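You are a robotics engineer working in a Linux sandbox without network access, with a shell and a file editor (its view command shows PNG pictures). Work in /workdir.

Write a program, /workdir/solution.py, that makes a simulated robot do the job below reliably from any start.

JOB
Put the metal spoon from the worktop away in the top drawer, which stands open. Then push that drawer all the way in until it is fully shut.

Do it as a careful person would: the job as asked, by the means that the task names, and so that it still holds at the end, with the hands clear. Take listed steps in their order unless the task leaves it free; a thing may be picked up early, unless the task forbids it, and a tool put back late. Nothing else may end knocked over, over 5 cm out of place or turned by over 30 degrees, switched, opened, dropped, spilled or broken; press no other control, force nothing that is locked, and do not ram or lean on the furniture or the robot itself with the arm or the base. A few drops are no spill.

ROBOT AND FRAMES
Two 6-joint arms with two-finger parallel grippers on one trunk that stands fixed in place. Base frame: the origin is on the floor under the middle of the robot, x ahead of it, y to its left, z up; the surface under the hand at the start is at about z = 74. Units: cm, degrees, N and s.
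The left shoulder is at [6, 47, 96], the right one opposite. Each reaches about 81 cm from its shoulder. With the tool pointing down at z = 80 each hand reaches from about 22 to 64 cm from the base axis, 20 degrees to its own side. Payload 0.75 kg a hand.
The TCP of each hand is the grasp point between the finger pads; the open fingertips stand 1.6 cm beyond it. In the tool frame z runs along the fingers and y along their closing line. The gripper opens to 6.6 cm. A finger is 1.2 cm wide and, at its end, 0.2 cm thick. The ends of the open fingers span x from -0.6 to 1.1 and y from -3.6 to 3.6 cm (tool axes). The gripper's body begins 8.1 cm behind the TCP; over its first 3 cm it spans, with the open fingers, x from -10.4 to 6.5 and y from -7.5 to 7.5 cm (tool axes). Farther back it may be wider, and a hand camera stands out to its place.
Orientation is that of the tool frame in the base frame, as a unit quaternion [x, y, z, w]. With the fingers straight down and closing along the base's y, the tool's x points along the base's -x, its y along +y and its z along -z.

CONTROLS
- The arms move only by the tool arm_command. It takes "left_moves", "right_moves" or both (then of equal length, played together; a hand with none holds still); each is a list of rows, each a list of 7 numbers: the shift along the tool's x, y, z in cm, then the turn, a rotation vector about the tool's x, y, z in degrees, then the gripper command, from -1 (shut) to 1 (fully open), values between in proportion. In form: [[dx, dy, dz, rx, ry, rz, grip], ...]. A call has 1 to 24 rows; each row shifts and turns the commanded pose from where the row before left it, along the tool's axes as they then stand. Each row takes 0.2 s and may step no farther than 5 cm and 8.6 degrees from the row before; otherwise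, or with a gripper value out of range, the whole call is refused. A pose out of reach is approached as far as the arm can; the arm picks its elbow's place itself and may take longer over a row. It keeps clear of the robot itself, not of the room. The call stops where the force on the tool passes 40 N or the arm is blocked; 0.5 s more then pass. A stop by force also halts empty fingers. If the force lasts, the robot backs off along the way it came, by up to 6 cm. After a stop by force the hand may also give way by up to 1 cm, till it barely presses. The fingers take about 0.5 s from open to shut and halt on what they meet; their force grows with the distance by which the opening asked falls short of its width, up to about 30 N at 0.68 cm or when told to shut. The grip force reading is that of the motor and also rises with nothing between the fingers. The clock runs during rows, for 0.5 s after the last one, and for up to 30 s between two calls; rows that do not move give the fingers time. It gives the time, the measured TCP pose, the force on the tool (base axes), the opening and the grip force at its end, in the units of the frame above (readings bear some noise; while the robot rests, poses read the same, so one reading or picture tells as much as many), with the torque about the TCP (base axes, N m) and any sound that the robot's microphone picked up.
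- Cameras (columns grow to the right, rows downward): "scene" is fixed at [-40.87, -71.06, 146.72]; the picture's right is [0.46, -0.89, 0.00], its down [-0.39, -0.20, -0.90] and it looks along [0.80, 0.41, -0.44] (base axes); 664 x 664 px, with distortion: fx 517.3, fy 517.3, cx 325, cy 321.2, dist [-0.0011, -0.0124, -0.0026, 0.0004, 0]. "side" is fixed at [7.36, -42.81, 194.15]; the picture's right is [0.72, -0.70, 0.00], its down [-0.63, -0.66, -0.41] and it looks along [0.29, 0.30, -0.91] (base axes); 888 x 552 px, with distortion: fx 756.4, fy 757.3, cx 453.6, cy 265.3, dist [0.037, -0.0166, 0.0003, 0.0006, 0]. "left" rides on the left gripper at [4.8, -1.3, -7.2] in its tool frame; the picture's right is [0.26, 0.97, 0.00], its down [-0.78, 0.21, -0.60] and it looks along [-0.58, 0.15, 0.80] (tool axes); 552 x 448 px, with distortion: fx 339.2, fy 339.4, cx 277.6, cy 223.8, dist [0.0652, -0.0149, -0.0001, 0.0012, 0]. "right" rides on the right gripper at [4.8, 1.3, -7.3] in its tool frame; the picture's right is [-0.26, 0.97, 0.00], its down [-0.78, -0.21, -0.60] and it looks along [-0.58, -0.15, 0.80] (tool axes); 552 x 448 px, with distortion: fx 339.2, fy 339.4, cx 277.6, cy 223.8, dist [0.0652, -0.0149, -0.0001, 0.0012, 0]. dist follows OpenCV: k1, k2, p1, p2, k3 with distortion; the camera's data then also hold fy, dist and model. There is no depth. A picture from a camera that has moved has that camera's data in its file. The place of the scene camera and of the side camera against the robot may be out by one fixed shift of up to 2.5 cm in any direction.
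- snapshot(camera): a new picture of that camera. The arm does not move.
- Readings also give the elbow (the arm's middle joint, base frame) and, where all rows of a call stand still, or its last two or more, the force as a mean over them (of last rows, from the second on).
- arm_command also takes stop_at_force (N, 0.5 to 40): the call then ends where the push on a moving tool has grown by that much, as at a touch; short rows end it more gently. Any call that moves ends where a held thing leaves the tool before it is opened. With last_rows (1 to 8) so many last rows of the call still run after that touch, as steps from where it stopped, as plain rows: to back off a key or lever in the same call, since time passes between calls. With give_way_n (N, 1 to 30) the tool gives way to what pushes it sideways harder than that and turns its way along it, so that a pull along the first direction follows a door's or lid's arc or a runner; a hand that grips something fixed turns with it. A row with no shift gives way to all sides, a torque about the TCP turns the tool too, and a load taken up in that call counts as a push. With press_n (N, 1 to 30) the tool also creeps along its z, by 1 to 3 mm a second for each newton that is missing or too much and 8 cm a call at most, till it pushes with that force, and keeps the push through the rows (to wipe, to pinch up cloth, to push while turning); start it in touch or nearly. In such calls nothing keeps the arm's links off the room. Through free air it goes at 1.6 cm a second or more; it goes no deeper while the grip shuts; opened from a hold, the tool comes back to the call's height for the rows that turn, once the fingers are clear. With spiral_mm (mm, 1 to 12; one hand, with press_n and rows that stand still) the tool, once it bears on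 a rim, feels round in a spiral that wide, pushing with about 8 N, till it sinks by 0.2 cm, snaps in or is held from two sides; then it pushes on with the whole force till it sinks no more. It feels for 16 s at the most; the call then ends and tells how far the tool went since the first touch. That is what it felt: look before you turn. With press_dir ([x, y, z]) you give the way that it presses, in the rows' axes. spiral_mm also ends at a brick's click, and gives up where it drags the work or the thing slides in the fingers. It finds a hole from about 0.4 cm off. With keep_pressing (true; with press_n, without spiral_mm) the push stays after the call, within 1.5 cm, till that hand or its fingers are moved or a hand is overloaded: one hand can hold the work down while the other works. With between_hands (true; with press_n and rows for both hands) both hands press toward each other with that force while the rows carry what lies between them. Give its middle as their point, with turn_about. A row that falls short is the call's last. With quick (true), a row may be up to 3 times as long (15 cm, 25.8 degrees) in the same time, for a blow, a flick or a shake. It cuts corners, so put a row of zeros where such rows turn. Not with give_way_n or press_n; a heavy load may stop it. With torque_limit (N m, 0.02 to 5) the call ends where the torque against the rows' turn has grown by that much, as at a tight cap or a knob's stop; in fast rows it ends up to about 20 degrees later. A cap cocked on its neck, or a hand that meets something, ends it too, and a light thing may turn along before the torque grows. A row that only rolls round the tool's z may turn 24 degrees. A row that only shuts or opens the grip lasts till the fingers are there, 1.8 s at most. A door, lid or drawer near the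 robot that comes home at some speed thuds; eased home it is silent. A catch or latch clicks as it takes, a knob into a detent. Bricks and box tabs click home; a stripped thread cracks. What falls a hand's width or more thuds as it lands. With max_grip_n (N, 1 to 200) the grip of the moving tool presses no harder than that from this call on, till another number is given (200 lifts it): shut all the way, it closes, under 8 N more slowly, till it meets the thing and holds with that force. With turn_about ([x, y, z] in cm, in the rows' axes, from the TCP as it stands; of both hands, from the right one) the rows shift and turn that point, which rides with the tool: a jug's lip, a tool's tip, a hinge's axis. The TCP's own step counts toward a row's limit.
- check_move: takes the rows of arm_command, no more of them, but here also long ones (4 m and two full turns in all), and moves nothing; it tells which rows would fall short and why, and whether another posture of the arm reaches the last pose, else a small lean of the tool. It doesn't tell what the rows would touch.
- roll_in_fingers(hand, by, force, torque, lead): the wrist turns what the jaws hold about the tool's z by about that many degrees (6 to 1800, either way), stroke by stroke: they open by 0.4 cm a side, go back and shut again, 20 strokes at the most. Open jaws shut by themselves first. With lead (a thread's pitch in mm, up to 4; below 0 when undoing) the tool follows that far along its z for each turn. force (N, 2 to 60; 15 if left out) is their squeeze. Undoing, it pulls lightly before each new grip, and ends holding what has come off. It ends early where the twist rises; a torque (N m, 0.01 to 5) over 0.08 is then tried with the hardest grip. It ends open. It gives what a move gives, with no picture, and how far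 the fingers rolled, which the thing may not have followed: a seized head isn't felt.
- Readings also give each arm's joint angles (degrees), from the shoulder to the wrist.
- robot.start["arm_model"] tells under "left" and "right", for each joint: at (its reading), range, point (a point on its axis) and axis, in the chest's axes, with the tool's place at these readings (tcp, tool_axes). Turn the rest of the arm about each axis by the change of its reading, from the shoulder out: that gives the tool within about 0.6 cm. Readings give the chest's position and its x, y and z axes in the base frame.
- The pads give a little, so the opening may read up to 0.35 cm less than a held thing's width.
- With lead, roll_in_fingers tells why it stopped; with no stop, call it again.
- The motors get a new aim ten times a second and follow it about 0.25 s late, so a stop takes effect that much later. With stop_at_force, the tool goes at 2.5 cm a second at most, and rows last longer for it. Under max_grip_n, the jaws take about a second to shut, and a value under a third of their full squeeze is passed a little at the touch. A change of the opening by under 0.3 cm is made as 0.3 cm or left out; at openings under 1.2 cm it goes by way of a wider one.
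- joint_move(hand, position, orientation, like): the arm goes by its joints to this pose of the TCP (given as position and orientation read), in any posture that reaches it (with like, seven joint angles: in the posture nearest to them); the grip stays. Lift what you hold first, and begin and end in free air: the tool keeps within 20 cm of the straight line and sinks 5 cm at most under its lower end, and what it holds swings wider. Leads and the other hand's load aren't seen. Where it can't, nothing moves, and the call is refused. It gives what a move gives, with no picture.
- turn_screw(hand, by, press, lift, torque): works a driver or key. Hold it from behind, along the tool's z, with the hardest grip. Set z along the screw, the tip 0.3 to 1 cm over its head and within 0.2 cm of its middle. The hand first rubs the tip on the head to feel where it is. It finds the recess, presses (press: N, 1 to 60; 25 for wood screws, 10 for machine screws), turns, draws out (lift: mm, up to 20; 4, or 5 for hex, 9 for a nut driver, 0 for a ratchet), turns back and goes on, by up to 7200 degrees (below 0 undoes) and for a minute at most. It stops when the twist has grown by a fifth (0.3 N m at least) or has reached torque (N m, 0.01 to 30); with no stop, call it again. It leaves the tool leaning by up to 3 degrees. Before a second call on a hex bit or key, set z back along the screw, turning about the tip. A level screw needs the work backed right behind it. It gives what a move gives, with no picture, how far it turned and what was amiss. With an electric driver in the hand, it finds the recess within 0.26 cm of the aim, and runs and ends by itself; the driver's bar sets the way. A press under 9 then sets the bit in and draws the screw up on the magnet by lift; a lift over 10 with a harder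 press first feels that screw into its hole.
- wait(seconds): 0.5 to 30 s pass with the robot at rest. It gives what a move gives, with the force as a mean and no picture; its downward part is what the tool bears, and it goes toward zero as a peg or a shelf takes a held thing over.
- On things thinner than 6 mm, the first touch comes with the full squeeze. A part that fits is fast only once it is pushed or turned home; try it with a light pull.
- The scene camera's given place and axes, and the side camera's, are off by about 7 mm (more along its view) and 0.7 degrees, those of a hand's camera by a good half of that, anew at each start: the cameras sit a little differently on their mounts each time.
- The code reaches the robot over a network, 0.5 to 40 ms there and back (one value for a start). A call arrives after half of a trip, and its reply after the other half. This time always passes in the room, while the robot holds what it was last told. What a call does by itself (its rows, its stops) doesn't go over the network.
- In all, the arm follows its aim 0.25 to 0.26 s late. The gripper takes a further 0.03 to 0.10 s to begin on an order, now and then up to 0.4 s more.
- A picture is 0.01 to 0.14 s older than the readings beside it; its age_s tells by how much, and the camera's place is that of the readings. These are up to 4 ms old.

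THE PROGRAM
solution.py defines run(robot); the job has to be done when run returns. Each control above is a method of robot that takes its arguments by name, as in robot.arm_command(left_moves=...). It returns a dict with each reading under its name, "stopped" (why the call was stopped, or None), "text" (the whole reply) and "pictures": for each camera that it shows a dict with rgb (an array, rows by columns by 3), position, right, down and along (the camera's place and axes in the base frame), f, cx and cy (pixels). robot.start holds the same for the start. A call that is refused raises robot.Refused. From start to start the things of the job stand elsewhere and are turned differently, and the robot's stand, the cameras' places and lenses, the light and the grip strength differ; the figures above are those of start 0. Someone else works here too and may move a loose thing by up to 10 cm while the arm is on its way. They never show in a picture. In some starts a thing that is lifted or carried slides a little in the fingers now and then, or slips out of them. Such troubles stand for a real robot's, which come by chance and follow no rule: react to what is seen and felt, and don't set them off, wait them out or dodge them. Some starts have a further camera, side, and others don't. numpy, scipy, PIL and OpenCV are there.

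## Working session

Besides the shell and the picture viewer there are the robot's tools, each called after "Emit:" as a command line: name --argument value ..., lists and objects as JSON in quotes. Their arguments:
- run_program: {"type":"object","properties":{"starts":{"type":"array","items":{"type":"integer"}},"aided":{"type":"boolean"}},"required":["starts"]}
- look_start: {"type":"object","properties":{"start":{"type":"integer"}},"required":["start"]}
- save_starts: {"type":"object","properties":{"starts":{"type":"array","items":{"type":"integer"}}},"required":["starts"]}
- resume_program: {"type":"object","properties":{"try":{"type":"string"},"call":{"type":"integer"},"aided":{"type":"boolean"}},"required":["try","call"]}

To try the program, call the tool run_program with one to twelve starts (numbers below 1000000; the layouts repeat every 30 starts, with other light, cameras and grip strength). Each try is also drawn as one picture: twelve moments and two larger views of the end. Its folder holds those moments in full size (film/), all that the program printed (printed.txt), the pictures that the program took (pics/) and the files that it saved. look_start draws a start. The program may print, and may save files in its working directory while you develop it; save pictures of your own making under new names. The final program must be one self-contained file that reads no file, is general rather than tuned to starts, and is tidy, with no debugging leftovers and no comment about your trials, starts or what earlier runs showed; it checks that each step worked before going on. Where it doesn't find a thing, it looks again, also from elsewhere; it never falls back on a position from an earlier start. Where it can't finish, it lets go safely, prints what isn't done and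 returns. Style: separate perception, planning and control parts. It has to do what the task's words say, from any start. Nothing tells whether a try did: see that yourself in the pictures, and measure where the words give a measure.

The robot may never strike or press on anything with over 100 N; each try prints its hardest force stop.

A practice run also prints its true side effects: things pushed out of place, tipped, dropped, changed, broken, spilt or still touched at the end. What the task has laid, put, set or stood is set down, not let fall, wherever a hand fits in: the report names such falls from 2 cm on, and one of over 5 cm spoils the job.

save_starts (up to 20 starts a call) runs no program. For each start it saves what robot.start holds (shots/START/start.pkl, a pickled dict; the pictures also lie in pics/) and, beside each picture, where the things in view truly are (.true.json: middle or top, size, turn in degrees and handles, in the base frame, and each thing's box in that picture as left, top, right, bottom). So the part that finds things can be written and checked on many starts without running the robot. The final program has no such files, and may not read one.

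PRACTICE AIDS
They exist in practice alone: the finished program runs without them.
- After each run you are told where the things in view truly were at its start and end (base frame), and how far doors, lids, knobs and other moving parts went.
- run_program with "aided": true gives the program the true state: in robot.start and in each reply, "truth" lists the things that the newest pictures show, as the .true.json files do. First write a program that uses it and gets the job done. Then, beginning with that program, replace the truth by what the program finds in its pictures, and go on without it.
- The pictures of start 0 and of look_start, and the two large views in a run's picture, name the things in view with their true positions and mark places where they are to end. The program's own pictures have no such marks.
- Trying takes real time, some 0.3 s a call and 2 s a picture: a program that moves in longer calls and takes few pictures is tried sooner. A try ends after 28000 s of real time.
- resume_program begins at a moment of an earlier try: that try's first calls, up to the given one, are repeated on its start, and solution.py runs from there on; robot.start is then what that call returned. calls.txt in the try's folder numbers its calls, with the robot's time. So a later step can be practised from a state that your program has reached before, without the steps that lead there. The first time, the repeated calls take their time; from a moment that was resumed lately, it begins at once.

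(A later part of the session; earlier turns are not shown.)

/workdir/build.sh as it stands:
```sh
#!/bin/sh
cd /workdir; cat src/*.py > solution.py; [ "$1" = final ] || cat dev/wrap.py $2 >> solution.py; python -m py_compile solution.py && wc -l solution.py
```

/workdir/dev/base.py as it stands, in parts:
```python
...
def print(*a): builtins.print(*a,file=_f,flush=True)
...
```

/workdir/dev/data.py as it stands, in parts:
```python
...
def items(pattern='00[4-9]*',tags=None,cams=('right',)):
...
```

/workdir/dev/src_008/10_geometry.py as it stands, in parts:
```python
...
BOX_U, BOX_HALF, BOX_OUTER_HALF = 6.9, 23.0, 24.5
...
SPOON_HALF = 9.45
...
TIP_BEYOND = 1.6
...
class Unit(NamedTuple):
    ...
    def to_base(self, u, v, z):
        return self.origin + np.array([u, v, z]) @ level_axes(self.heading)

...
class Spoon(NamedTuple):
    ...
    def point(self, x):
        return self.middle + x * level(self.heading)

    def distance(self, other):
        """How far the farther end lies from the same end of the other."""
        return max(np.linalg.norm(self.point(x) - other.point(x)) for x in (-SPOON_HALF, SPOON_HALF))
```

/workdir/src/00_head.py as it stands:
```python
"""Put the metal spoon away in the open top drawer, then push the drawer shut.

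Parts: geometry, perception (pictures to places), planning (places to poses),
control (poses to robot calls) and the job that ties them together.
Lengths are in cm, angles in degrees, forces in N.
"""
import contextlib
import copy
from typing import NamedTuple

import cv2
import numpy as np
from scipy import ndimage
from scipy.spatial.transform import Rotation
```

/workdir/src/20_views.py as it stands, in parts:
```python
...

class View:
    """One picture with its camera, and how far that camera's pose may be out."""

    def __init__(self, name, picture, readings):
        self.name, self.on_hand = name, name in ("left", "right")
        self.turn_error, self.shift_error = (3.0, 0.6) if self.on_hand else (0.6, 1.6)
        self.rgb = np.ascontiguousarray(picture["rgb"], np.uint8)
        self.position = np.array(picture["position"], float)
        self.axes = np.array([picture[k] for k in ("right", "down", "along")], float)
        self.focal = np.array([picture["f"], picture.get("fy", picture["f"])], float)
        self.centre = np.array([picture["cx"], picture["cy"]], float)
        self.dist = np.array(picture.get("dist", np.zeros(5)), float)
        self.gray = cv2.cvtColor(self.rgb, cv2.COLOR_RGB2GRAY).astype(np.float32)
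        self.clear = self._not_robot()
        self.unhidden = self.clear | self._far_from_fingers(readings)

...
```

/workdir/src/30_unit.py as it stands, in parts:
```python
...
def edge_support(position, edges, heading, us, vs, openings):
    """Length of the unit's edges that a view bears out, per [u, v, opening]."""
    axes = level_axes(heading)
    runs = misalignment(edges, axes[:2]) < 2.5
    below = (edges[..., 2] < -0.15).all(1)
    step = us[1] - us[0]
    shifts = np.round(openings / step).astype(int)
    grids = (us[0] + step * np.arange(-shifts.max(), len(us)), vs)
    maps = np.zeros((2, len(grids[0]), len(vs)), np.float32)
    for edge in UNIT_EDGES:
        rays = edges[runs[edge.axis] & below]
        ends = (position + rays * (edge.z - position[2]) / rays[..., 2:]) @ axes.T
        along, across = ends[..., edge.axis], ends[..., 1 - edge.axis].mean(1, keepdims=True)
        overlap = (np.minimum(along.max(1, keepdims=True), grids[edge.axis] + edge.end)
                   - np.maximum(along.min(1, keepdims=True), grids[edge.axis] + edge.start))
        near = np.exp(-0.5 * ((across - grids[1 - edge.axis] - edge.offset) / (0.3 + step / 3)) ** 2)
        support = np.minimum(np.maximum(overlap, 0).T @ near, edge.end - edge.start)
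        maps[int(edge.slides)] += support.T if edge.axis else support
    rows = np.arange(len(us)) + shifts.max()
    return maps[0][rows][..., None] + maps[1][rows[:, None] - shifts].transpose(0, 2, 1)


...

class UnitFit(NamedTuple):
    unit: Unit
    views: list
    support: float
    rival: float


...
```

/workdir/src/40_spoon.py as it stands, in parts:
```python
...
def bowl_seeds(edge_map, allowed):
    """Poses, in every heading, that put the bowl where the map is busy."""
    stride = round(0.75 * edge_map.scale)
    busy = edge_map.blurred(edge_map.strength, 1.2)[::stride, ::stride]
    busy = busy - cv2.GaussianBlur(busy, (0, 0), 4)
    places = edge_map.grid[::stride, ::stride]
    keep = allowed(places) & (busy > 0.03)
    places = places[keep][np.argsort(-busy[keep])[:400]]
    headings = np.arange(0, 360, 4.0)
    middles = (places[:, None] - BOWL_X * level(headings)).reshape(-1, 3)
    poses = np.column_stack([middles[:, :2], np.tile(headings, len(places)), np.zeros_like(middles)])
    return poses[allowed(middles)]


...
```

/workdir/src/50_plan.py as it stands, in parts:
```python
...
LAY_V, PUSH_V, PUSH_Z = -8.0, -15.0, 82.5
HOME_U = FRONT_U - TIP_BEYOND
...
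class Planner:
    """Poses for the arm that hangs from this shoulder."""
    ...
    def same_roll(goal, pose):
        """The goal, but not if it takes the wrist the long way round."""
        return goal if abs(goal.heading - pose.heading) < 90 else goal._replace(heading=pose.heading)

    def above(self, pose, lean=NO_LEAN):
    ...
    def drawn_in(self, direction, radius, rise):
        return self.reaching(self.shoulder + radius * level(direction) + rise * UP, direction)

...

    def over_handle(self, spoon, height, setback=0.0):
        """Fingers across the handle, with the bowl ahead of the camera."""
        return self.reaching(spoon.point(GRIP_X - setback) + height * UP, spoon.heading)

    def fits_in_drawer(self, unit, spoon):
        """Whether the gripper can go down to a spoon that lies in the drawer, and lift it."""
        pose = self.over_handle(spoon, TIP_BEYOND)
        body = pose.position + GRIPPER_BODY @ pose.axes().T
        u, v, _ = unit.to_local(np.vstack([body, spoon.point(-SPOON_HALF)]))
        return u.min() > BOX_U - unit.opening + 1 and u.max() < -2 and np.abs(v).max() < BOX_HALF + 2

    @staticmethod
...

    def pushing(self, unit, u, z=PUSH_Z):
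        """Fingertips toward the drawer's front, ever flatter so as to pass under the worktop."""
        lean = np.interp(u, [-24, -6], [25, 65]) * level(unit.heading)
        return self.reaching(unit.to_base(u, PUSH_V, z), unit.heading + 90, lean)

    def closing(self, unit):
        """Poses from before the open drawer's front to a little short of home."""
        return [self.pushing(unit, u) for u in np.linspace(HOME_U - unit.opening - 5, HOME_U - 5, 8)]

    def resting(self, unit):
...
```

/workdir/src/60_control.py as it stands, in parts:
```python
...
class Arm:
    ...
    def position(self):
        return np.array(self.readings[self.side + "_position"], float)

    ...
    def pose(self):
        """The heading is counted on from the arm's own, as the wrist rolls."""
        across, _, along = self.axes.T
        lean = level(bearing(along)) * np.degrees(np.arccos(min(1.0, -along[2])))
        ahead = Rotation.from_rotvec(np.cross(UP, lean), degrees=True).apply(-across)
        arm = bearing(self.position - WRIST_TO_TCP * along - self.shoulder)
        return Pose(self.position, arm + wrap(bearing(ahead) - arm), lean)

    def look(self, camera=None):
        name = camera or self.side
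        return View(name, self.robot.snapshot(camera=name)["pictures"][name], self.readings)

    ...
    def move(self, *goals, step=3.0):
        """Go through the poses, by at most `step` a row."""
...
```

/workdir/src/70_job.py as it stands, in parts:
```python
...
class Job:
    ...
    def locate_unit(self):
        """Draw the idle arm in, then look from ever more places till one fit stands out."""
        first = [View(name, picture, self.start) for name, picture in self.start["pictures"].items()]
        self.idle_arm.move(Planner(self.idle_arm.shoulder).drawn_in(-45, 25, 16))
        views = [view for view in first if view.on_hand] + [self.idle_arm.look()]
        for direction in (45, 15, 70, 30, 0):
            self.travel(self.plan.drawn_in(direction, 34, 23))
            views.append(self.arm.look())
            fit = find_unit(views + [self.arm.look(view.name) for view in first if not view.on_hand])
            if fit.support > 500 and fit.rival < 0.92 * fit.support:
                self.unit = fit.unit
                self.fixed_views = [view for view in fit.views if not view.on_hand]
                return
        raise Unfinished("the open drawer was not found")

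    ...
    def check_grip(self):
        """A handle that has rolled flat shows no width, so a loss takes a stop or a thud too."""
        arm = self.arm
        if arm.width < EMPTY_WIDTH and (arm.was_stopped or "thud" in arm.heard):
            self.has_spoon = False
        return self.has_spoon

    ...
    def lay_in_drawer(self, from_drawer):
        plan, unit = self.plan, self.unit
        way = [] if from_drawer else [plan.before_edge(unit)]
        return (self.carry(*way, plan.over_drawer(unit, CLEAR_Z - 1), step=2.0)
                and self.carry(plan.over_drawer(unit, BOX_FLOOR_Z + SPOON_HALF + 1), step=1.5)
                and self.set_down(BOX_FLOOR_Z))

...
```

```bash
cd /workdir && for s in 90 91 94 96 100 101 102 105 108 117; do echo == $s; grep -A4 FORCED runs/011_start$s/trace.txt | grep -v FORCED | cut -c1-175; done; echo; sed -n '/FORCED/,$p' runs/011_start105/trace.txt | grep -v 'shut_drawer' | cut -c1-170
```

```text
== 90
lay_in_drawer.carry.move     t=35.0 p=[43.95, -12.32, 97.26] h=46 ln=1 F=[15. 11.  3.] w=0.29 q7=-3 dr=32.0 sp=[43.0, -13.7, 96.5],49.0,19 
lay_in_drawer.carry.move     t=37.0 p=[43.92, -12.33, 97.2] h=46 ln=1 F=[13. 11.  4.] w=0.0 q7=-3 dr=32.0 sp=[42.5, -13.3, 77.6],49.0,14  heard: thud
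travel.rise.move             t=38.1 p=[43.77, -12.34, 100.66] h=46 ln=0 F=[-12. -12.  -9.] w=0.0 q7=-3 dr=32.0 sp=[42.5, -13.3, 77.6],49.0,14 
look_at.travel.move          t=39.6 p=[35.3, -20.2, 103.53] h=43 ln=0 F=[12. 13.  6.] w=6.6 q7=-1 dr=32.0 sp=[42.5, -13.3, 77.6],49.0,14 
== 91
lay_in_drawer.carry.move     t=44.1 p=[47.36, -9.37, 93.22] h=45 ln=4 F=[4. 4. 6.] w=0.32 q7=-3 dr=32.0 sp=[45.5, -10.6, 91.9],44.0,10 
lay_in_drawer.carry.move     t=46.5 p=[47.33, -9.42, 93.12] h=45 ln=4 F=[7. 6. 3.] w=0.0 q7=-3 dr=32.0 sp=[45.7, -10.6, 77.6],44.0,4 
travel.rise.move             t=48.0 p=[47.49, -9.34, 97.89] h=45 ln=7 F=[-2. -1. -8.] w=0.0 q7=-3 dr=32.0 sp=[45.7, -10.6, 77.6],44.0,4 
look_at.travel.move          t=49.5 p=[38.61, -17.52, 104.69] h=42 ln=2 F=[15. 12.  4.] w=6.59 q7=-0 dr=32.0 sp=[45.7, -10.6, 77.6],44.0,4 
== 94
lay_in_drawer.carry.move     t=35.1 p=[43.58, -12.26, 98.52] h=46 ln=2 F=[15. 13.  6.] w=0.35 q7=-2 dr=32.0 sp=[42.9, -13.2, 97.9],46.0,1 
lay_in_drawer.carry.move     t=37.9 p=[43.57, -12.26, 98.46] h=45 ln=2 F=[2. 2. 2.] w=0.0 q7=-2 dr=32.0 sp=[42.9, -13.2, 77.6],46.0,4  heard: thud
travel.rise.move             t=38.9 p=[43.29, -12.3, 99.84] h=45 ln=0 F=[-11.  -8.  -9.] w=0.0 q7=-2 dr=32.0 sp=[42.9, -13.2, 77.6],46.0,4 
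look_at.travel.move          t=40.4 p=[34.99, -20.04, 104.03] h=44 ln=0 F=[13. 12.  6.] w=6.59 q7=-1 dr=32.0 sp=[42.9, -13.2, 77.6],46.0,4 
== 96
lay_in_drawer.carry.move     t=50.2 p=[44.84, -14.06, 99.41] h=45 ln=3 F=[-4. -4. -8.] w=0.34 q7=-4 dr=32.0 sp=[44.1, -15.1, 98.7],44.0,8 
lay_in_drawer.carry.move     t=52.2 p=[44.8, -14.0, 99.79] h=45 ln=2 F=[-4. -5. -6.] w=0.0 q7=-4 dr=32.0 sp=[43.9, -15.1, 77.6],47.0,0  heard: thud
look_at.travel.move          t=53.7 p=[35.61, -21.38, 103.73] h=41 ln=1 F=[12. 11.  6.] w=6.59 q7=0 dr=32.0 sp=[43.9, -15.1, 77.6],47.0,0 
    [13] find_spoon [ 43.8  -14.87  76.8 ] 47 score=0.63
== 100
lay_in_drawer.carry.move     t=31.5 p=[49.44, -17.79, 99.72] h=45 ln=3 F=[12.  8.  0.] w=0.32 q7=-10 dr=32.0 sp=[48.3, -18.4, 98.9],45.0,3 
lay_in_drawer.carry.move     t=33.8 p=[49.46, -17.8, 99.75] h=45 ln=3 F=[-6. -4. -3.] w=0.0 q7=-10 dr=32.0 sp=[48.0, -18.2, 77.6],46.0,14  heard: thud
look_at.travel.move          t=35.4 p=[39.51, -24.42, 104.19] h=34 ln=1 F=[12.  9.  5.] w=6.6 q7=-0 dr=32.0 sp=[48.0, -18.2, 77.6],46.0,14 
    [10] find_spoon [ 46.62 -19.73  76.8 ] 47 score=0.60
== 101
lay_in_drawer.carry.move     t=45.8 p=[43.84, -12.56, 96.03] h=46 ln=1 F=[14. 12.  4.] w=0.38 q7=-4 dr=32.0 sp=[42.9, -13.6, 95.4],43.0,5 
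lay_in_drawer.carry.move     t=47.8 p=[43.81, -12.53, 95.71] h=46 ln=1 F=[17. 15.  4.] w=0.0 q7=-4 dr=32.0 sp=[42.6, -13.9, 77.6],44.0,0  heard: thud
travel.rise.move             t=49.1 p=[43.69, -12.48, 99.7] h=46 ln=1 F=[-1. -0. -9.] w=0.0 q7=-4 dr=32.0 sp=[42.6, -13.9, 77.6],44.0,0 
look_at.travel.move          t=50.6 p=[34.91, -20.56, 104.51] h=43 ln=1 F=[12. 11.  5.] w=6.6 q7=-0 dr=32.0 sp=[42.6, -13.9, 77.6],44.0,0 
== 102
lay_in_drawer.carry.move     t=33.6 p=[46.51, -16.42, 99.29] h=45 ln=2 F=[22. 17.  6.] w=0.27 q7=-7 dr=32.0 sp=[45.3, -18.1, 98.6],44.0,4 
lay_in_drawer.carry.move     t=35.5 p=[46.42, -16.33, 99.39] h=45 ln=2 F=[13.  9. -0.] w=0.0 q7=-7 dr=32.0 sp=[45.3, -18.1, 77.6],45.0,0  heard: thud
look_at.travel.move          t=37.0 p=[36.93, -23.6, 104.24] h=38 ln=1 F=[12. 10.  6.] w=6.59 q7=-0 dr=32.0 sp=[45.3, -18.1, 77.6],45.0,0 
    [9] find_spoon [ 46.04 -18.91  76.8 ] 45 score=0.66
== 105
lay_in_drawer.carry.move     t=30.7 p=[55.06, -18.76, 99.89] h=46 ln=12 F=[ 7.  4. -2.] w=0.34 q7=-15 dr=32.0 sp=[53.8, -20.1, 99.2],43.0,12 
lay_in_drawer.carry.move     t=32.6 p=[55.01, -18.77, 99.91] h=46 ln=12 F=[22. 14.  6.] w=0.0 q7=-15 dr=32.0 sp=[44.3, -10.9, 77.7],36.0,17  heard: thud
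look_at.travel.move          t=34.1 p=[44.33, -24.94, 103.82] h=30 ln=1 F=[19. 11.  5.] w=6.59 q7=-0 dr=32.0 sp=[44.3, -10.9, 77.7],36.0,17 
    [10] find_spoon None
== 108
lay_in_drawer.carry.move     t=41.7 p=[47.43, -9.25, 91.77] h=45 ln=3 F=[-3. -3.  3.] w=0.39 q7=-3 dr=32.0 sp=[46.7, -9.8, 90.7],44.0,10 
lay_in_drawer.carry.move     t=43.6 p=[47.33, -9.23, 91.54] h=45 ln=3 F=[-14. -12.  -2.] w=0.0 q7=-3 dr=32.0 sp=[46.6, -9.7, 77.6],44.0,4  heard: thud
travel.rise.move             t=45.4 p=[47.36, -9.26, 98.12] h=45 ln=7 F=[-0. -1. -8.] w=0.0 q7=-3 dr=32.0 sp=[46.6, -9.7, 77.6],44.0,4 
look_at.travel.move          t=46.9 p=[38.87, -17.06, 104.55] h=43 ln=2 F=[15. 13.  5.] w=6.6 q7=-1 dr=32.0 sp=[46.6, -9.7, 77.6],44.0,4 
== 117
lay_in_drawer.carry.move     t=48.7 p=[46.6, -16.65, 99.88] h=46 ln=2 F=[24. 18.  5.] w=0.31 q7=-8 dr=32.0 sp=[45.3, -18.1, 99.1],42.0,8 
lay_in_drawer.carry.move     t=50.6 p=[46.47, -16.58, 100.0] h=46 ln=2 F=[ 8.  4. -4.] w=0.0 q7=-8 dr=32.0 sp=[45.2, -18.1, 77.6],43.0,4  heard: thud
look_at.travel.move          t=52.1 p=[36.91, -23.82, 103.85] h=37 ln=0 F=[14. 10.  5.] w=6.58 q7=-0 dr=32.0 sp=[45.2, -18.1, 77.6],43.0,4 
    [13] find_spoon [ 46.07 -20.07  76.8 ] 46 score=0.69

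FORCED DROP
lay_in_drawer.carry.move     t=30.7 p=[55.06, -18.76, 99.89] h=46 ln=12 F=[ 7.  4. -2.] w=0.34 q7=-15 dr=32.0 sp=[53.8, -20.1, 99.2],43.0,12 
lay_in_drawer.carry.move     t=32.6 p=[55.01, -18.77, 99.91] h=46 ln=12 F=[22. 14.  6.] w=0.0 q7=-15 dr=32.0 sp=[44.3, -10.9, 77.7],36.0,17  heard: thud
look_at.travel.move          t=34.1 p=[44.33, -24.94, 103.82] h=30 ln=1 F=[19. 11.  5.] w=6.59 q7=-0 dr=32.0 sp=[44.3, -10.9, 77.7],36.0,17 
    [10] find_spoon None
    [11] find_spoon None
look_at.travel.move          t=38.1 p=[31.14, -51.8, 117.81] h=-10 ln=1 F=[  0.   0. -10.] w=6.59 q7=-1 dr=32.0 sp=[44.3, -10.9, 77.7],36.0,17 
    [12] find_spoon None
look_at.travel.move          t=40.1 p=[34.91, -42.6, 118.77] h=8 ln=1 F=[-11.  -2. -14.] w=6.59 q7=1 dr=32.0 sp=[44.3, -10.9, 77.7],36.0,17 
    [13] find_spoon None
look_at.travel.move          t=42.5 p=[38.31, -60.14, 118.08] h=-22 ln=0 F=[-15.   6. -16.] w=6.59 q7=-0 dr=32.0 sp=[44.3, -10.9, 77.7],36.0,17 
    [14] find_spoon None
look_at.travel.move          t=44.3 p=[42.71, -51.58, 117.96] h=-7 ln=0 F=[-20.   2. -17.] w=6.59 q7=0 dr=32.0 sp=[44.3, -10.9, 77.7],36.0,17 
    [15] find_spoon None
look_at.travel.move          t=46.6 p=[41.11, -35.2, 117.89] h=18 ln=0 F=[-17.  -6. -18.] w=6.59 q7=0 dr=32.0 sp=[44.3, -10.9, 77.7],36.0,17 
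    [16] find_spoon None
look_at.travel.move          t=48.6 p=[42.99, -43.91, 118.01] h=5 ln=0 F=[-19.  -2. -18.] w=6.59 q7=-0 dr=32.0 sp=[44.3, -10.9, 77.7],36.0,17 
    [17] find_spoon None
look_at.travel.move          t=52.0 p=[37.68, -17.67, 103.64] h=43 ln=1 F=[-15. -13.  -7.] w=6.59 q7=0 dr=32.0 sp=[44.3, -10.9, 77.7],36.0,17 
    [18] find_spoon [ 44.55 -10.58  76.8 ] 36 score=0.70
approach.travel.move         t=54.0 p=[39.26, -14.23, 95.51] h=37 ln=1 F=[3. 3. 7.] w=6.59 q7=8 dr=32.0 sp=[44.3, -10.9, 77.7],36.0,17 
    [19] find_spoon [ 44.09 -10.74  76.8 ] 37 score=0.67
pick_up.approach.move        t=56.5 p=[41.29, -12.88, 86.21] h=37 ln=1 F=[-14. -13.   1.] w=6.59 q7=7 dr=32.0 sp=[44.3, -10.9, 77.7],36.0,17 
    [20] find_spoon [ 43.94 -10.64  76.8 ] 37 score=0.72
pick_up.approach.move        t=58.7 p=[44.86, -9.87, 82.28] h=37 ln=0 F=[-18. -17.   0.] w=4.3 q7=7 dr=32.0 sp=[44.3, -10.9, 77.7],36.0,17 
    [21] find_spoon [ 44.44 -10.27  76.8 ] 37 score=0.62
pick_up.press                t=61.4 p=[45.19, -9.59, 80.23] h=36 ln=1 F=[2. 2. 5.] w=4.3 q7=7 dr=32.0 sp=[44.3, -10.9, 77.7],36.0,17 
pick_up.press                t=63.5 p=[45.25, -9.58, 78.39] h=36 ln=1 F=[-2. -0. 13.] w=4.3 q7=7 dr=32.0 sp=[44.3, -10.9, 77.7],36.0,17 
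pick_up.press                t=65.7 p=[45.25, -9.58, 78.39] h=36 ln=1 F=[-5. -5. 10.] w=4.3 q7=7 dr=32.0 sp=[44.3, -10.9, 77.7],36.0,17 
    [22] find_spoon [ 44.49 -10.04  76.8 ] 37 score=0.63
pick_up.ease                 t=67.2 p=[45.24, -9.59, 78.39] h=36 ln=1 F=[-6. -3.  7.] w=4.28 q7=7 dr=32.0 sp=[44.3, -10.9, 77.7],36.0,17 
pick_up.set_opening          t=68.5 p=[45.64, -10.02, 78.36] h=36 ln=1 F=[15. 11.  9.] w=0.29 q7=7 dr=32.09 sp=[44.3, -11.0, 77.7],36.0,17 
pick_up.carry.move           t=72.1 p=[45.22, -9.77, 97.62] h=36 ln=2 F=[ -2.  -1. -10.] w=0.29 q7=7 dr=32.09 sp=[43.9, -10.7, 96.9],37.0,18 
lay_in_drawer.carry.move     t=73.2 p=[46.39, -9.1, 99.51] h=46 ln=7 F=[ 2.  3. -7.] w=0.29 q7=-2 dr=32.09 sp=[45.3, -10.2, 98.6],46.0,18 
lay_in_drawer.carry.move     t=75.5 p=[47.09, -8.47, 90.15] h=46 ln=4 F=[-2. -1.  4.] w=0.29 q7=-2 dr=32.09 sp=[46.0, -9.6, 89.4],46.0,18 
lay_in_drawer.set_down.press t=77.7 p=[47.14, -8.44, 87.84] h=46 ln=4 F=[4. 5. 6.] w=0.29 q7=-2 dr=32.09 sp=[46.0, -9.5, 87.1],46.0,18 
lay_in_drawer.set_down.press t=79.8 p=[47.17, -8.44, 85.33] h=46 ln=4 F=[4. 5. 6.] w=0.29 q7=-2 dr=32.09 sp=[46.1, -9.5, 84.6],46.0,18 
lay_in_drawer.set_down.press t=81.9 p=[47.18, -8.4, 82.9] h=46 ln=4 F=[5. 4. 4.] w=0.29 q7=-2 dr=32.09 sp=[46.1, -9.5, 82.1],46.0,18 
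lay_in_drawer.set_down.press t=84.0 p=[47.16, -8.44, 80.47] h=46 ln=4 F=[4. 5. 5.] w=0.29 q7=-2 dr=32.09 sp=[46.1, -9.5, 79.7],46.0,18 
lay_in_drawer.set_down.press t=86.2 p=[47.23, -8.35, 78.46] h=46 ln=4 F=[4. 4. 6.] w=0.29 q7=-2 dr=32.09 sp=[46.1, -9.5, 77.7],46.0,18 
lay_in_drawer.set_down.press t=88.3 p=[47.24, -8.35, 78.45] h=46 ln=4 F=[7. 7. 9.] w=0.29 q7=-2 dr=32.09 sp=[46.1, -9.5, 77.7],46.0,18 
lay_in_drawer.set_down.press t=90.5 p=[47.24, -8.35, 78.45] h=46 ln=4 F=[ 6.  6. 12.] w=0.29 q7=-2 dr=32.09 sp=[46.1, -9.5, 77.7],46.0,18 
lay_in_drawer.set_down.ease  t=91.2 p=[47.24, -8.35, 78.45] h=46 ln=4 F=[4. 5. 8.] w=0.29 q7=-2 dr=32.09 sp=[46.1, -9.5, 77.7],46.0,18 
lay_in_drawer.set_down.set_opening t=92.9 p=[47.17, -8.19, 78.45] h=46 ln=4 F=[4. 3. 1.] w=2.98 q7=-2 dr=32.01 sp=[46.2, -9.5, 77.7],46.0,17 
travel.rise.move             t=96.5 p=[47.17, -8.42, 97.45] h=46 ln=8 F=[ -2.  -2. -10.] w=2.98 q7=-3 dr=32.01 sp=[46.2, -9.5, 77.7],46.0,17 
look_at.travel.move          t=98.0 p=[38.33, -16.61, 104.52] h=44 ln=2 F=[16. 14.  5.] w=6.59 q7=-0 dr=32.01 sp=[46.2, -9.5, 77.7],46.0,17 
    [23] find_spoon [46.58 -9.14 76.8 ] 47 score=0.64
```

```bash
cd /workdir && ./build.sh final && awk 'length>100 {print FILENAME": "FNR": "length}' src/*.py; python -m pyflakes solution.py 2>&1 | head; python - <<'E'
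import re,collections
s=open('/workdir/solution.py').read()
names=set(re.findall(r'\b[A-Z][A-Z_]{2,}\b',s))|set(re.findall(r'def (\w+)',s))
print([n for n in names if len(re.findall(r'\b'+n+r'\b',s))<2])
print(re.findall(r'\n(\n*)# -----',s))
E
sed -n '/^# -* planning/,/^# -* job/p' solution.py | head -5; cat src/70_job.py | sed -n '105,215p'
```

```text
927 solution.py
src/10_geometry.py: 90: 101
src/30_unit.py: 84: 101
src/40_spoon.py: 108: 101
src/50_plan.py: 57: 101
src/50_plan.py: 88: 101
src/50_plan.py: 108: 101
src/70_job.py: 67: 101
src/70_job.py: 73: 101
python3.13: No module named pyflakes
['INTER_NEAREST', 'MORPH_OPEN', 'LSD_REFINE_STD', 'BORDER_REPLICATE', 'INTER_LINEAR', 'MORPH_ELLIPSE', 'run']
['\n', '\n\n', '\n\n', '\n\n', '\n\n', '\n\n', '\n\n']
# ------------------------------------------------------------------ planning

WRIST_TO_TCP, WRIST_REACH, ROLL_LIMIT = 20.0, 58.0, 170.0
GRIPPER_BODY = np.array([[x, y, -8.1] for x in (-10.4, 6.5) for y in (-7.5, 7.5)])
CLEAR_Z = WORKTOP_Z + 9.5
        return at_height(place, BOX_FLOOR_Z if over_drawer else WORKTOP_Z)

    # The spoon

    def check_grip(self):
        """A handle that has rolled flat shows no width, so a loss takes a stop or a thud too."""
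        arm = self.arm
        if arm.width < EMPTY_WIDTH and (arm.was_stopped or "thud" in arm.heard):
            self.has_spoon = False
        return self.has_spoon

    def put_spoon_away(self):
        """Done once the spoon is seen in the drawer. One that fell in is laid again."""
        last_spot, laid = None, False
        for attempts_left in reversed(range(ATTEMPTS)):
            spoon = next(filter(None, self.sightings(last_spot)), None)
            if spoon is None:
                raise Unfinished("the spoon was not found")
            in_drawer = spoon.middle[2] == BOX_FLOOR_Z
            can_retake = attempts_left and self.plan.fits_in_drawer(self.unit, spoon)
            if in_drawer and (laid or not can_retake):
                return
            laid = self.pick_up(spoon) and self.lay_in_drawer(in_drawer)
            last_spot = self.spot_below()
        raise Unfinished("the spoon could not be brought to the drawer")

    def approach(self, spoon):
        """Come down in stages, looking at each; begin again if the spoon has moved."""
        arm, last = self.arm, len(APPROACH) - 1
        stage, corrections = 0, 0
        for _ in range(12):
            goal = self.plan.over_handle(spoon, *APPROACH[stage])
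            if stage == last:
                arm.opening = GRASP_OPENING
            if stage == 0:
                self.travel(goal)
            elif not arm.move(self.plan.same_roll(goal, arm.pose), step=1.5):
                return None
            expected, spoon = spoon, self.look_again(spoon)
            if spoon is None:
                return None
            if spoon.distance(expected) > (4 if stage else 7):
                stage = 0
            elif stage < last:
                stage += 1
            elif corrections == 3 or (grip_error(arm.pose, spoon) < [0.6, 0.6, 20]).all():
                return spoon
            else:
                corrections += 1
        return None

    def pick_up(self, spoon):
        """Stand the fingertips on the surface on both sides of the handle, shut them and lift."""
        arm = self.arm
        spoon = self.approach(spoon)
        if spoon is None:
            return False
        arm.press(-UP, 5, 7)
        if arm.position[2] > spoon.middle[2] + TIP_BEYOND + 0.7:
            return False
        spoon = self.look_again(spoon)
        if spoon is None or (grip_error(arm.pose, spoon) > [2.8, 1.4, 28]).any():
            return False
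        arm.ease()
        arm.set_opening(0)
        if arm.width < EMPTY_WIDTH:
            arm.set_opening(GRASP_OPENING)
            return False
        self.has_spoon = True
        arm.forget_events()
        return self.carry(self.plan.above(arm.pose), step=1.5)

    def lay_in_drawer(self, from_drawer):
        plan, unit = self.plan, self.unit
        way = [] if from_drawer else [plan.before_edge(unit)]
        return (self.carry(*way, plan.over_drawer(unit, CLEAR_Z - 1), step=2.0)
                and self.carry(plan.over_drawer(unit, BOX_FLOOR_Z + SPOON_HALF + 1), step=1.5)
                and self.set_down(BOX_FLOOR_Z))

    def set_down(self, surface_z):
        """Lower the spoon till it bears, draw it out flat if it hangs aslant, and let go.

        False if it left the fingers before that.
        """
        arm = self.arm
        for length in FLATTENING_STROKES:
            arm.press(-UP, 5, 25, least_gain=0.9)
            if arm.position[2] < surface_z + TIP_BEYOND + 1.0 or not self.check_grip():
                break
            arm.stroke(length * level(arm.pose.heading), -UP, 8)
        arm.press(-UP, 6, 10)
        held = self.check_grip()
        arm.ease()
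        arm.set_opening(RELEASE_OPENING)
        self.has_spoon = False
        return held

    # The drawer

    def shut_drawer(self):
        """Push the front with shut fingers, then draw back from under the worktop."""
        arm, plan, unit = self.arm, self.plan, self.unit
        way = plan.closing(unit)
        self.travel(way[0], 0)
        arm.forget_events()
        arm.move(*way[1:], step=1.0)
        shut = any(self.ease_home(force) for force in PUSH_FORCES)
        arm.move(plan.pushing(unit, unit.to_local(arm.position)[0] - 11), step=2.0)
        arm.move(plan.resting(unit))
        if not shut:
            raise Unfinished("the drawer did not go home")
```

```bash
cd /workdir && python - <<'E'
def sub(f,a,b):
    s=open(f).read(); assert s.count(a)==1,(f,a,s.count(a)); open(f,'w').write(s.replace(a,b))
s=open('src/00_head.py').read(); open('src/00_head.py','w').write(s.rstrip('\n')+'\n\n\n')
sub('src/10_geometry.py','''        return max(np.linalg.norm(self.point(x) - other.point(x)) for x in (-SPOON_HALF, SPOON_HALF))
''','''        ends = (-SPOON_HALF, SPOON_HALF)
        return max(np.linalg.norm(self.point(x) - other.point(x)) for x in ends)
''')
sub('src/30_unit.py','''        near = np.exp(-0.5 * ((across - grids[1 - edge.axis] - edge.offset) / (0.3 + step / 3)) ** 2)
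''','''        gap = across - grids[1 - edge.axis] - edge.offset
        near = np.exp(-0.5 * (gap / (0.3 + step / 3)) ** 2)
''')
sub('src/30_unit.py','''class UnitFit(NamedTuple):
''','''class UnitFit(NamedTuple):
    """`rival` is the support of the best fit that puts the unit somewhere else."""
''')
sub('src/40_spoon.py','''    poses = np.column_stack([middles[:, :2], np.tile(headings, len(places)), np.zeros_like(middles)])
''','''    poses = np.zeros((len(middles), 6))
    poses[:, :2], poses[:, 2] = middles[:, :2], np.tile(headings, len(places))
''')
f='src/50_plan.py'
sub(f,'''        return goal if abs(goal.heading - pose.heading) < 90 else goal._replace(heading=pose.heading)
''','''        if abs(goal.heading - pose.heading) < 90:
            return goal
        return goal._replace(heading=pose.heading)
''')
sub(f,'''        return u.min() > BOX_U - unit.opening + 1 and u.max() < -2 and np.abs(v).max() < BOX_HALF + 2
''','''        return ((u > BOX_U - unit.opening + 1) & (u < -2) & (np.abs(v) < BOX_HALF + 2)).all()
''')
sub(f,'''        return [self.pushing(unit, u) for u in np.linspace(HOME_U - unit.opening - 5, HOME_U - 5, 8)]
''','''        return [self.pushing(unit, HOME_U - 5 - out) for out in np.linspace(unit.opening, 0, 8)]
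''')
sub(f,'def pushing(self, unit, u, z=PUSH_Z):','def pushing(self, unit, u):')
sub(f,'unit.to_base(u, PUSH_V, z)','unit.to_base(u, PUSH_V, PUSH_Z)')
sub(f,'def over_handle(self, spoon, height, setback=0.0):','def over_handle(self, spoon, height, setback=0.0):')
f='src/70_job.py'
sub(f,'''        first = [View(name, picture, self.start) for name, picture in self.start["pictures"].items()]
        self.idle_arm.move(Planner(self.idle_arm.shoulder).drawn_in(-45, 25, 16))
        views = [view for view in first if view.on_hand] + [self.idle_arm.look()]
''','''        pictures = self.start["pictures"]
        fixed = [name for name in pictures if name not in HANDS]
        views = [View(name, pictures[name], self.start) for name in pictures if name in HANDS]
        self.idle_arm.move(Planner(self.idle_arm.shoulder).drawn_in(-45, 25, 16))
        views.append(self.idle_arm.look())
''')
sub(f,'''[self.arm.look(view.name) for view in first if not view.on_hand]''','''[self.arm.look(name) for name in fixed]''')
sub('src/20_views.py','name in ("left", "right")','name in HANDS')
sub('src/20_views.py','''class View:''','''HANDS = ("left", "right")


class View:''')
sub(f,'''    def lay_in_drawer(self, from_drawer):
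''','''    def lay_in_drawer(self, from_drawer):
        """True if the spoon stayed in the fingers until it lay on the drawer's floor."""
''')
sub(f,'''        False if it left the fingers before that.
        """
        arm = self.arm
''','''        False if it left the fingers, or had to be let go, before it lay flat.
        """
        arm, flat_z = self.arm, surface_z + TIP_BEYOND + 1.0
''')
sub(f,'if arm.position[2] < surface_z + TIP_BEYOND + 1.0 or not','if arm.position[2] < flat_z or not')
sub(f,'        held = self.check_grip()\n','        laid = self.check_grip() and arm.position[2] < flat_z\n')
sub(f,'        return held\n','        return laid\n')
E
./build.sh; awk 'length>100 {print FILENAME": "FNR": "length}' src/*.py
```

```text
979 solution.py
```

Emit:
run_program --starts '[1203,1207,1212,1218,1221,1224,1227,2405,2409,2416,2420,2428]' --aided true

```text
start 1203: the program ran to its end; ended at 102 s after 52 calls; force stops 0; side effects: none; picture: runs/012_start1203/film.png
truly, at the start (base frame, cm): spoon middle [52.2, -36.3, 91.9], turned -133.0 degrees; top sink unit drawer inside top [58.4, -15.3, 76.8], turned -135.0 degrees; top sink unit drawer middle [53.7, -10.6, 78.7], slid to 32.0 (shut 0.0, open 47.5)
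truly, at the end (base frame, cm): spoon middle [66.1, -37.0, 77.7], turned 50.0 degrees; top sink unit drawer middle [76.3, -33.3, 78.7], slid to -0.0 (shut 0.0, open 47.5)
truly, parts that move: top sink unit drawer slides from 0 (shut) to 475 (open) mm: 320 at the start, 0 to 320 on the way, -0 at the end; second sink unit drawer slides from 0 (shut) to 475 (open) mm: 0 at the start, 0 to 0 on the way, 0 at the end; third sink unit drawer slides from 0 (shut) to 475 (open) mm: 0 at the start, 0 to 0 on the way, 0 at the end
The spoon lies in the top drawer, and the drawer is shut.

start 1207: the program ran to its end; ended at 89 s after 48 calls; force stops 0; side effects: none; picture: runs/012_start1207/film.png
truly, at the start (base frame, cm): spoon middle [45.7, -46.0, 91.9], turned 140.0 degrees; top sink unit drawer inside top [58.4, -15.3, 76.8], turned -135.0 degrees; top sink unit drawer middle [53.7, -10.6, 78.7], slid to 32.0 (shut 0.0, open 47.5)
truly, at the end (base frame, cm): spoon middle [66.7, -35.9, 77.7], turned 40.0 degrees; top sink unit drawer middle [76.3, -33.3, 78.7], slid to -0.0 (shut 0.0, open 47.5)
truly, parts that move: top sink unit drawer slides from 0 (shut) to 475 (open) mm: 320 at the start, -0 to 320 on the way, -0 at the end; second sink unit drawer slides from 0 (shut) to 475 (open) mm: 0 at the start, 0 to 0 on the way, 0 at the end; third sink unit drawer slides from 0 (shut) to 475 (open) mm: 0 at the start, 0 to 0 on the way, 0 at the end
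The spoon lies in the top drawer, and the drawer is shut.

start 1212: the program ran to its end; ended at 102 s after 56 calls; force stops 0; side effects: none; picture: runs/012_start1212/film.png
truly, at the start (base frame, cm): spoon middle [40.5, -45.9, 91.9], turned -60.0 degrees; top sink unit drawer inside top [58.4, -15.3, 76.8], turned -135.0 degrees; top sink unit drawer middle [53.7, -10.6, 78.7], slid to 32.0 (shut 0.0, open 47.5); tub of dish soap paste middle [65.0, -49.4, 92.7], turned -135.0 degrees
truly, at the end (base frame, cm): spoon middle [65.2, -36.3, 77.7], turned 46.0 degrees; top sink unit drawer middle [76.3, -33.3, 78.7], slid to -0.0 (shut 0.0, open 47.5)
truly, parts that move: top sink unit drawer slides from 0 (shut) to 475 (open) mm: 320 at the start, -0 to 320 on the way, -0 at the end; second sink unit drawer slides from 0 (shut) to 475 (open) mm: 0 at the start, 0 to 0 on the way, 0 at the end; third sink unit drawer slides from 0 (shut) to 475 (open) mm: 0 at the start, 0 to 0 on the way, 0 at the end
The spoon lies in the top drawer, and the drawer is shut.

start 1218: the program ran to its end; ended at 112 s after 58 calls; force stops 0; side effects: none; picture: runs/012_start1218/film.png
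truly, at the start (base frame, cm): spoon middle [54.2, -43.9, 91.9], turned -102.0 degrees; top sink unit drawer inside top [61.9, -11.8, 76.8], turned -135.0 degrees; top sink unit drawer middle [57.2, -7.1, 78.7], slid to 32.0 (shut 0.0, open 47.5)
truly, at the end (base frame, cm): spoon middle [70.7, -32.3, 77.7], turned 41.0 degrees; top sink unit drawer middle [79.9, -29.7, 78.7], slid to -0.0 (shut 0.0, open 47.5)
truly, parts that move: top sink unit drawer slides from 0 (shut) to 475 (open) mm: 320 at the start, -0 to 321.3 on the way, -0 at the end; second sink unit drawer slides from 0 (shut) to 475 (open) mm: 0 at the start, 0 to 0 on the way, 0 at the end; third sink unit drawer slides from 0 (shut) to 475 (open) mm: 0 at the start, 0 to 0 on the way, 0 at the end
The spoon lies in the top drawer, and the drawer is shut.

start 1221: the program ran to its end; ended at 94 s after 49 calls; force stops 0; side effects: none; picture: runs/012_start1221/film.png
truly, at the start (base frame, cm): spoon middle [53.9, -41.2, 91.9], turned -82.0 degrees; top sink unit drawer inside top [58.4, -15.3, 76.8], turned -135.0 degrees; top sink unit drawer middle [53.7, -10.6, 78.7], slid to 32.0 (shut 0.0, open 47.5); tub of dish soap paste middle [64.6, -54.2, 92.7], turned -135.0 degrees; oven glove middle [78.7, -24.8, 92.4], turned -130.0 degrees
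truly, at the end (base frame, cm): spoon middle [66.0, -37.0, 77.7], turned 41.0 degrees; top sink unit drawer middle [76.3, -33.3, 78.7], slid to -0.0 (shut 0.0, open 47.5)
truly, parts that move: top sink unit drawer slides from 0 (shut) to 475 (open) mm: 320 at the start, 0 to 321.1 on the way, -0 at the end; second sink unit drawer slides from 0 (shut) to 475 (open) mm: 0 at the start, 0 to 0 on the way, 0 at the end; third sink unit drawer slides from 0 (shut) to 475 (open) mm: 0 at the start, 0 to 0 on the way, 0 at the end
The spoon lies in the top drawer, and the drawer is shut.

start 1224: the program ran to its end; ended at 107 s after 56 calls; force stops 0; side effects: none; picture: runs/012_start1224/film.png
truly, at the start (base frame, cm): spoon middle [50.2, -34.8, 91.9], turned -91.0 degrees; top sink unit drawer inside top [61.9, -11.8, 76.8], turned -135.0 degrees; top sink unit drawer middle [57.2, -7.1, 78.7], slid to 32.0 (shut 0.0, open 47.5); tub of dish soap paste middle [67.0, -51.8, 92.7], turned -135.0 degrees
truly, at the end (base frame, cm): spoon middle [69.1, -32.8, 77.7], turned 44.0 degrees; top sink unit drawer middle [79.9, -29.7, 78.7], slid to -0.0 (shut 0.0, open 47.5)
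truly, parts that move: top sink unit drawer slides from 0 (shut) to 475 (open) mm: 320 at the start, 0 to 320 on the way, -0 at the end; second sink unit drawer slides from 0 (shut) to 475 (open) mm: 0 at the start, 0 to 0 on the way, 0 at the end; third sink unit drawer slides from 0 (shut) to 475 (open) mm: 0 at the start, 0 to 0 on the way, 0 at the end
The spoon lies in the top drawer, and the drawer is shut.

start 1227: the program ran to its end; ended at 110 s after 57 calls; force stops 0; side effects: none; picture: runs/012_start1227/film.png
truly, at the start (base frame, cm): spoon middle [51.1, -44.2, 91.9], turned -103.0 degrees; top sink unit drawer inside top [58.4, -15.3, 76.8], turned -135.0 degrees; top sink unit drawer middle [53.7, -10.6, 78.7], slid to 32.0 (shut 0.0, open 47.5)
truly, at the end (base frame, cm): spoon middle [64.5, -36.6, 77.7], turned 43.0 degrees; top sink unit drawer middle [76.3, -33.3, 78.7], slid to -0.0 (shut 0.0, open 47.5)
truly, parts that move: top sink unit drawer slides from 0 (shut) to 475 (open) mm: 320 at the start, 0 to 320 on the way, -0 at the end; second sink unit drawer slides from 0 (shut) to 475 (open) mm: 0 at the start, 0 to 0 on the way, 0 at the end; third sink unit drawer slides from 0 (shut) to 475 (open) mm: 0 at the start, 0 to 0 on the way, 0 at the end
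The spoon lies in the top drawer, and the drawer is shut.

start 2405: the program ran to its end; ended at 89 s after 48 calls; force stops 0; side effects: none; picture: runs/012_start2405/film.png
truly, at the start (base frame, cm): spoon middle [48.7, -48.6, 91.9], turned 6.0 degrees; top sink unit drawer inside top [58.4, -15.3, 76.8], turned -135.0 degrees; top sink unit drawer middle [53.7, -10.6, 78.7], slid to 32.0 (shut 0.0, open 47.5); tub of dish soap paste middle [64.6, -54.2, 92.7], turned -135.0 degrees; oven glove middle [78.7, -24.8, 92.4], turned -130.0 degrees
truly, at the end (base frame, cm): spoon middle [64.9, -35.0, 77.7], turned 53.0 degrees; top sink unit drawer middle [76.3, -33.3, 78.7], slid to -0.0 (shut 0.0, open 47.5)
truly, parts that move: top sink unit drawer slides from 0 (shut) to 475 (open) mm: 320 at the start, -0 to 320 on the way, -0 at the end; second sink unit drawer slides from 0 (shut) to 475 (open) mm: 0 at the start, 0 to 0 on the way, 0 at the end; third sink unit drawer slides from 0 (shut) to 475 (open) mm: 0 at the start, 0 to 0 on the way, 0 at the end
The spoon lies in the top drawer, and the drawer is shut.

start 2409: the program ran to its end; ended at 95 s after 49 calls; force stops 0; side effects: none; picture: runs/012_start2409/film.png
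truly, at the start (base frame, cm): spoon middle [58.1, -33.5, 91.9], turned 96.0 degrees; top sink unit drawer inside top [61.9, -11.8, 76.8], turned -135.0 degrees; top sink unit drawer middle [57.2, -7.1, 78.7], slid to 32.0 (shut 0.0, open 47.5)
truly, at the end (base frame, cm): spoon middle [68.0, -33.1, 77.7], turned 45.0 degrees; top sink unit drawer middle [79.9, -29.7, 78.7], slid to -0.0 (shut 0.0, open 47.5)
truly, parts that move: top sink unit drawer slides from 0 (shut) to 475 (open) mm: 320 at the start, 0 to 320.7 on the way, -0 at the end; second sink unit drawer slides from 0 (shut) to 475 (open) mm: 0 at the start, 0 to 0 on the way, 0 at the end; third sink unit drawer slides from 0 (shut) to 475 (open) mm: 0 at the start, 0 to 0 on the way, 0 at the end
The spoon lies in the top drawer, and the drawer is shut.

start 2416: the program ran to its end; ended at 97 s after 49 calls; force stops 0; side effects: none; picture: runs/012_start2416/film.png
truly, at the start (base frame, cm): spoon middle [54.8, -38.5, 91.9], turned -114.0 degrees; top sink unit drawer inside top [61.9, -11.8, 76.8], turned -135.0 degrees; top sink unit drawer middle [57.2, -7.1, 78.7], slid to 32.0 (shut 0.0, open 47.5); tub of dish soap paste middle [67.3, -44.7, 92.7], turned -135.0 degrees
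truly, at the end (base frame, cm): spoon middle [68.8, -32.9, 77.7], turned 42.0 degrees; top sink unit drawer middle [79.9, -29.7, 78.7], slid to -0.0 (shut 0.0, open 47.5)
truly, parts that move: top sink unit drawer slides from 0 (shut) to 475 (open) mm: 320 at the start, 0 to 320 on the way, -0 at the end; second sink unit drawer slides from 0 (shut) to 475 (open) mm: 0 at the start, 0 to 0 on the way, 0 at the end; third sink unit drawer slides from 0 (shut) to 475 (open) mm: 0 at the start, 0 to 0 on the way, 0 at the end
The spoon lies in the top drawer, and the drawer is shut.

start 2420: the program ran to its end; ended at 91 s after 48 calls; force stops 0; side effects: none; picture: runs/012_start2420/film.png
truly, at the start (base frame, cm): spoon middle [46.8, -44.5, 91.9], turned 17.0 degrees; top sink unit drawer inside top [61.9, -11.8, 76.8], turned -135.0 degrees; top sink unit drawer middle [57.2, -7.1, 78.7], slid to 32.0 (shut 0.0, open 47.5)
truly, at the end (base frame, cm): spoon middle [68.8, -31.6, 77.7], turned 45.0 degrees; top sink unit drawer middle [79.9, -29.7, 78.7], slid to -0.0 (shut 0.0, open 47.5)
truly, parts that move: top sink unit drawer slides from 0 (shut) to 475 (open) mm: 320 at the start, -0 to 320 on the way, -0 at the end; second sink unit drawer slides from 0 (shut) to 475 (open) mm: 0 at the start, 0 to 0 on the way, 0 at the end; third sink unit drawer slides from 0 (shut) to 475 (open) mm: 0 at the start, 0 to 0 on the way, 0 at the end
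The spoon lies in the top drawer, and the drawer is shut.

start 2428: the program ran to its end; ended at 110 s after 61 calls; force stops 0; side effects: none; picture: runs/012_start2428/film.png
truly, at the start (base frame, cm): spoon middle [54.0, -35.2, 91.9], turned 121.0 degrees; top sink unit drawer inside top [61.9, -11.8, 76.8], turned -135.0 degrees; top sink unit drawer middle [57.2, -7.1, 78.7], slid to 32.0 (shut 0.0, open 47.5); tap spout middle [47.9, -93.5, 118.2], turned to 0.0 degrees (shut 0.0, open 60.0); plug middle [66.5, -85.2, 92.6], turned -135.0 degrees
truly, at the end (base frame, cm): spoon middle [70.1, -32.1, 77.7], turned 43.0 degrees; top sink unit drawer middle [79.9, -29.7, 78.7], slid to -0.0 (shut 0.0, open 47.5)
truly, parts that move: top sink unit drawer slides from 0 (shut) to 475 (open) mm: 320 at the start, 0 to 320 on the way, -0 at the end; tap spout turns from 0 (shut) to 60 (open) degrees: 0 at the start, 0 to 0 on the way, 0 at the end; second sink unit drawer slides from 0 (shut) to 475 (open) mm: 0 at the start, 0 to 0 on the way, 0 at the end; third sink unit drawer slides from 0 (shut) to 475 (open) mm: 0 at the start, 0 to 0 on the way, 0 at the end
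The spoon lies in the top drawer, and the drawer is shut.
```

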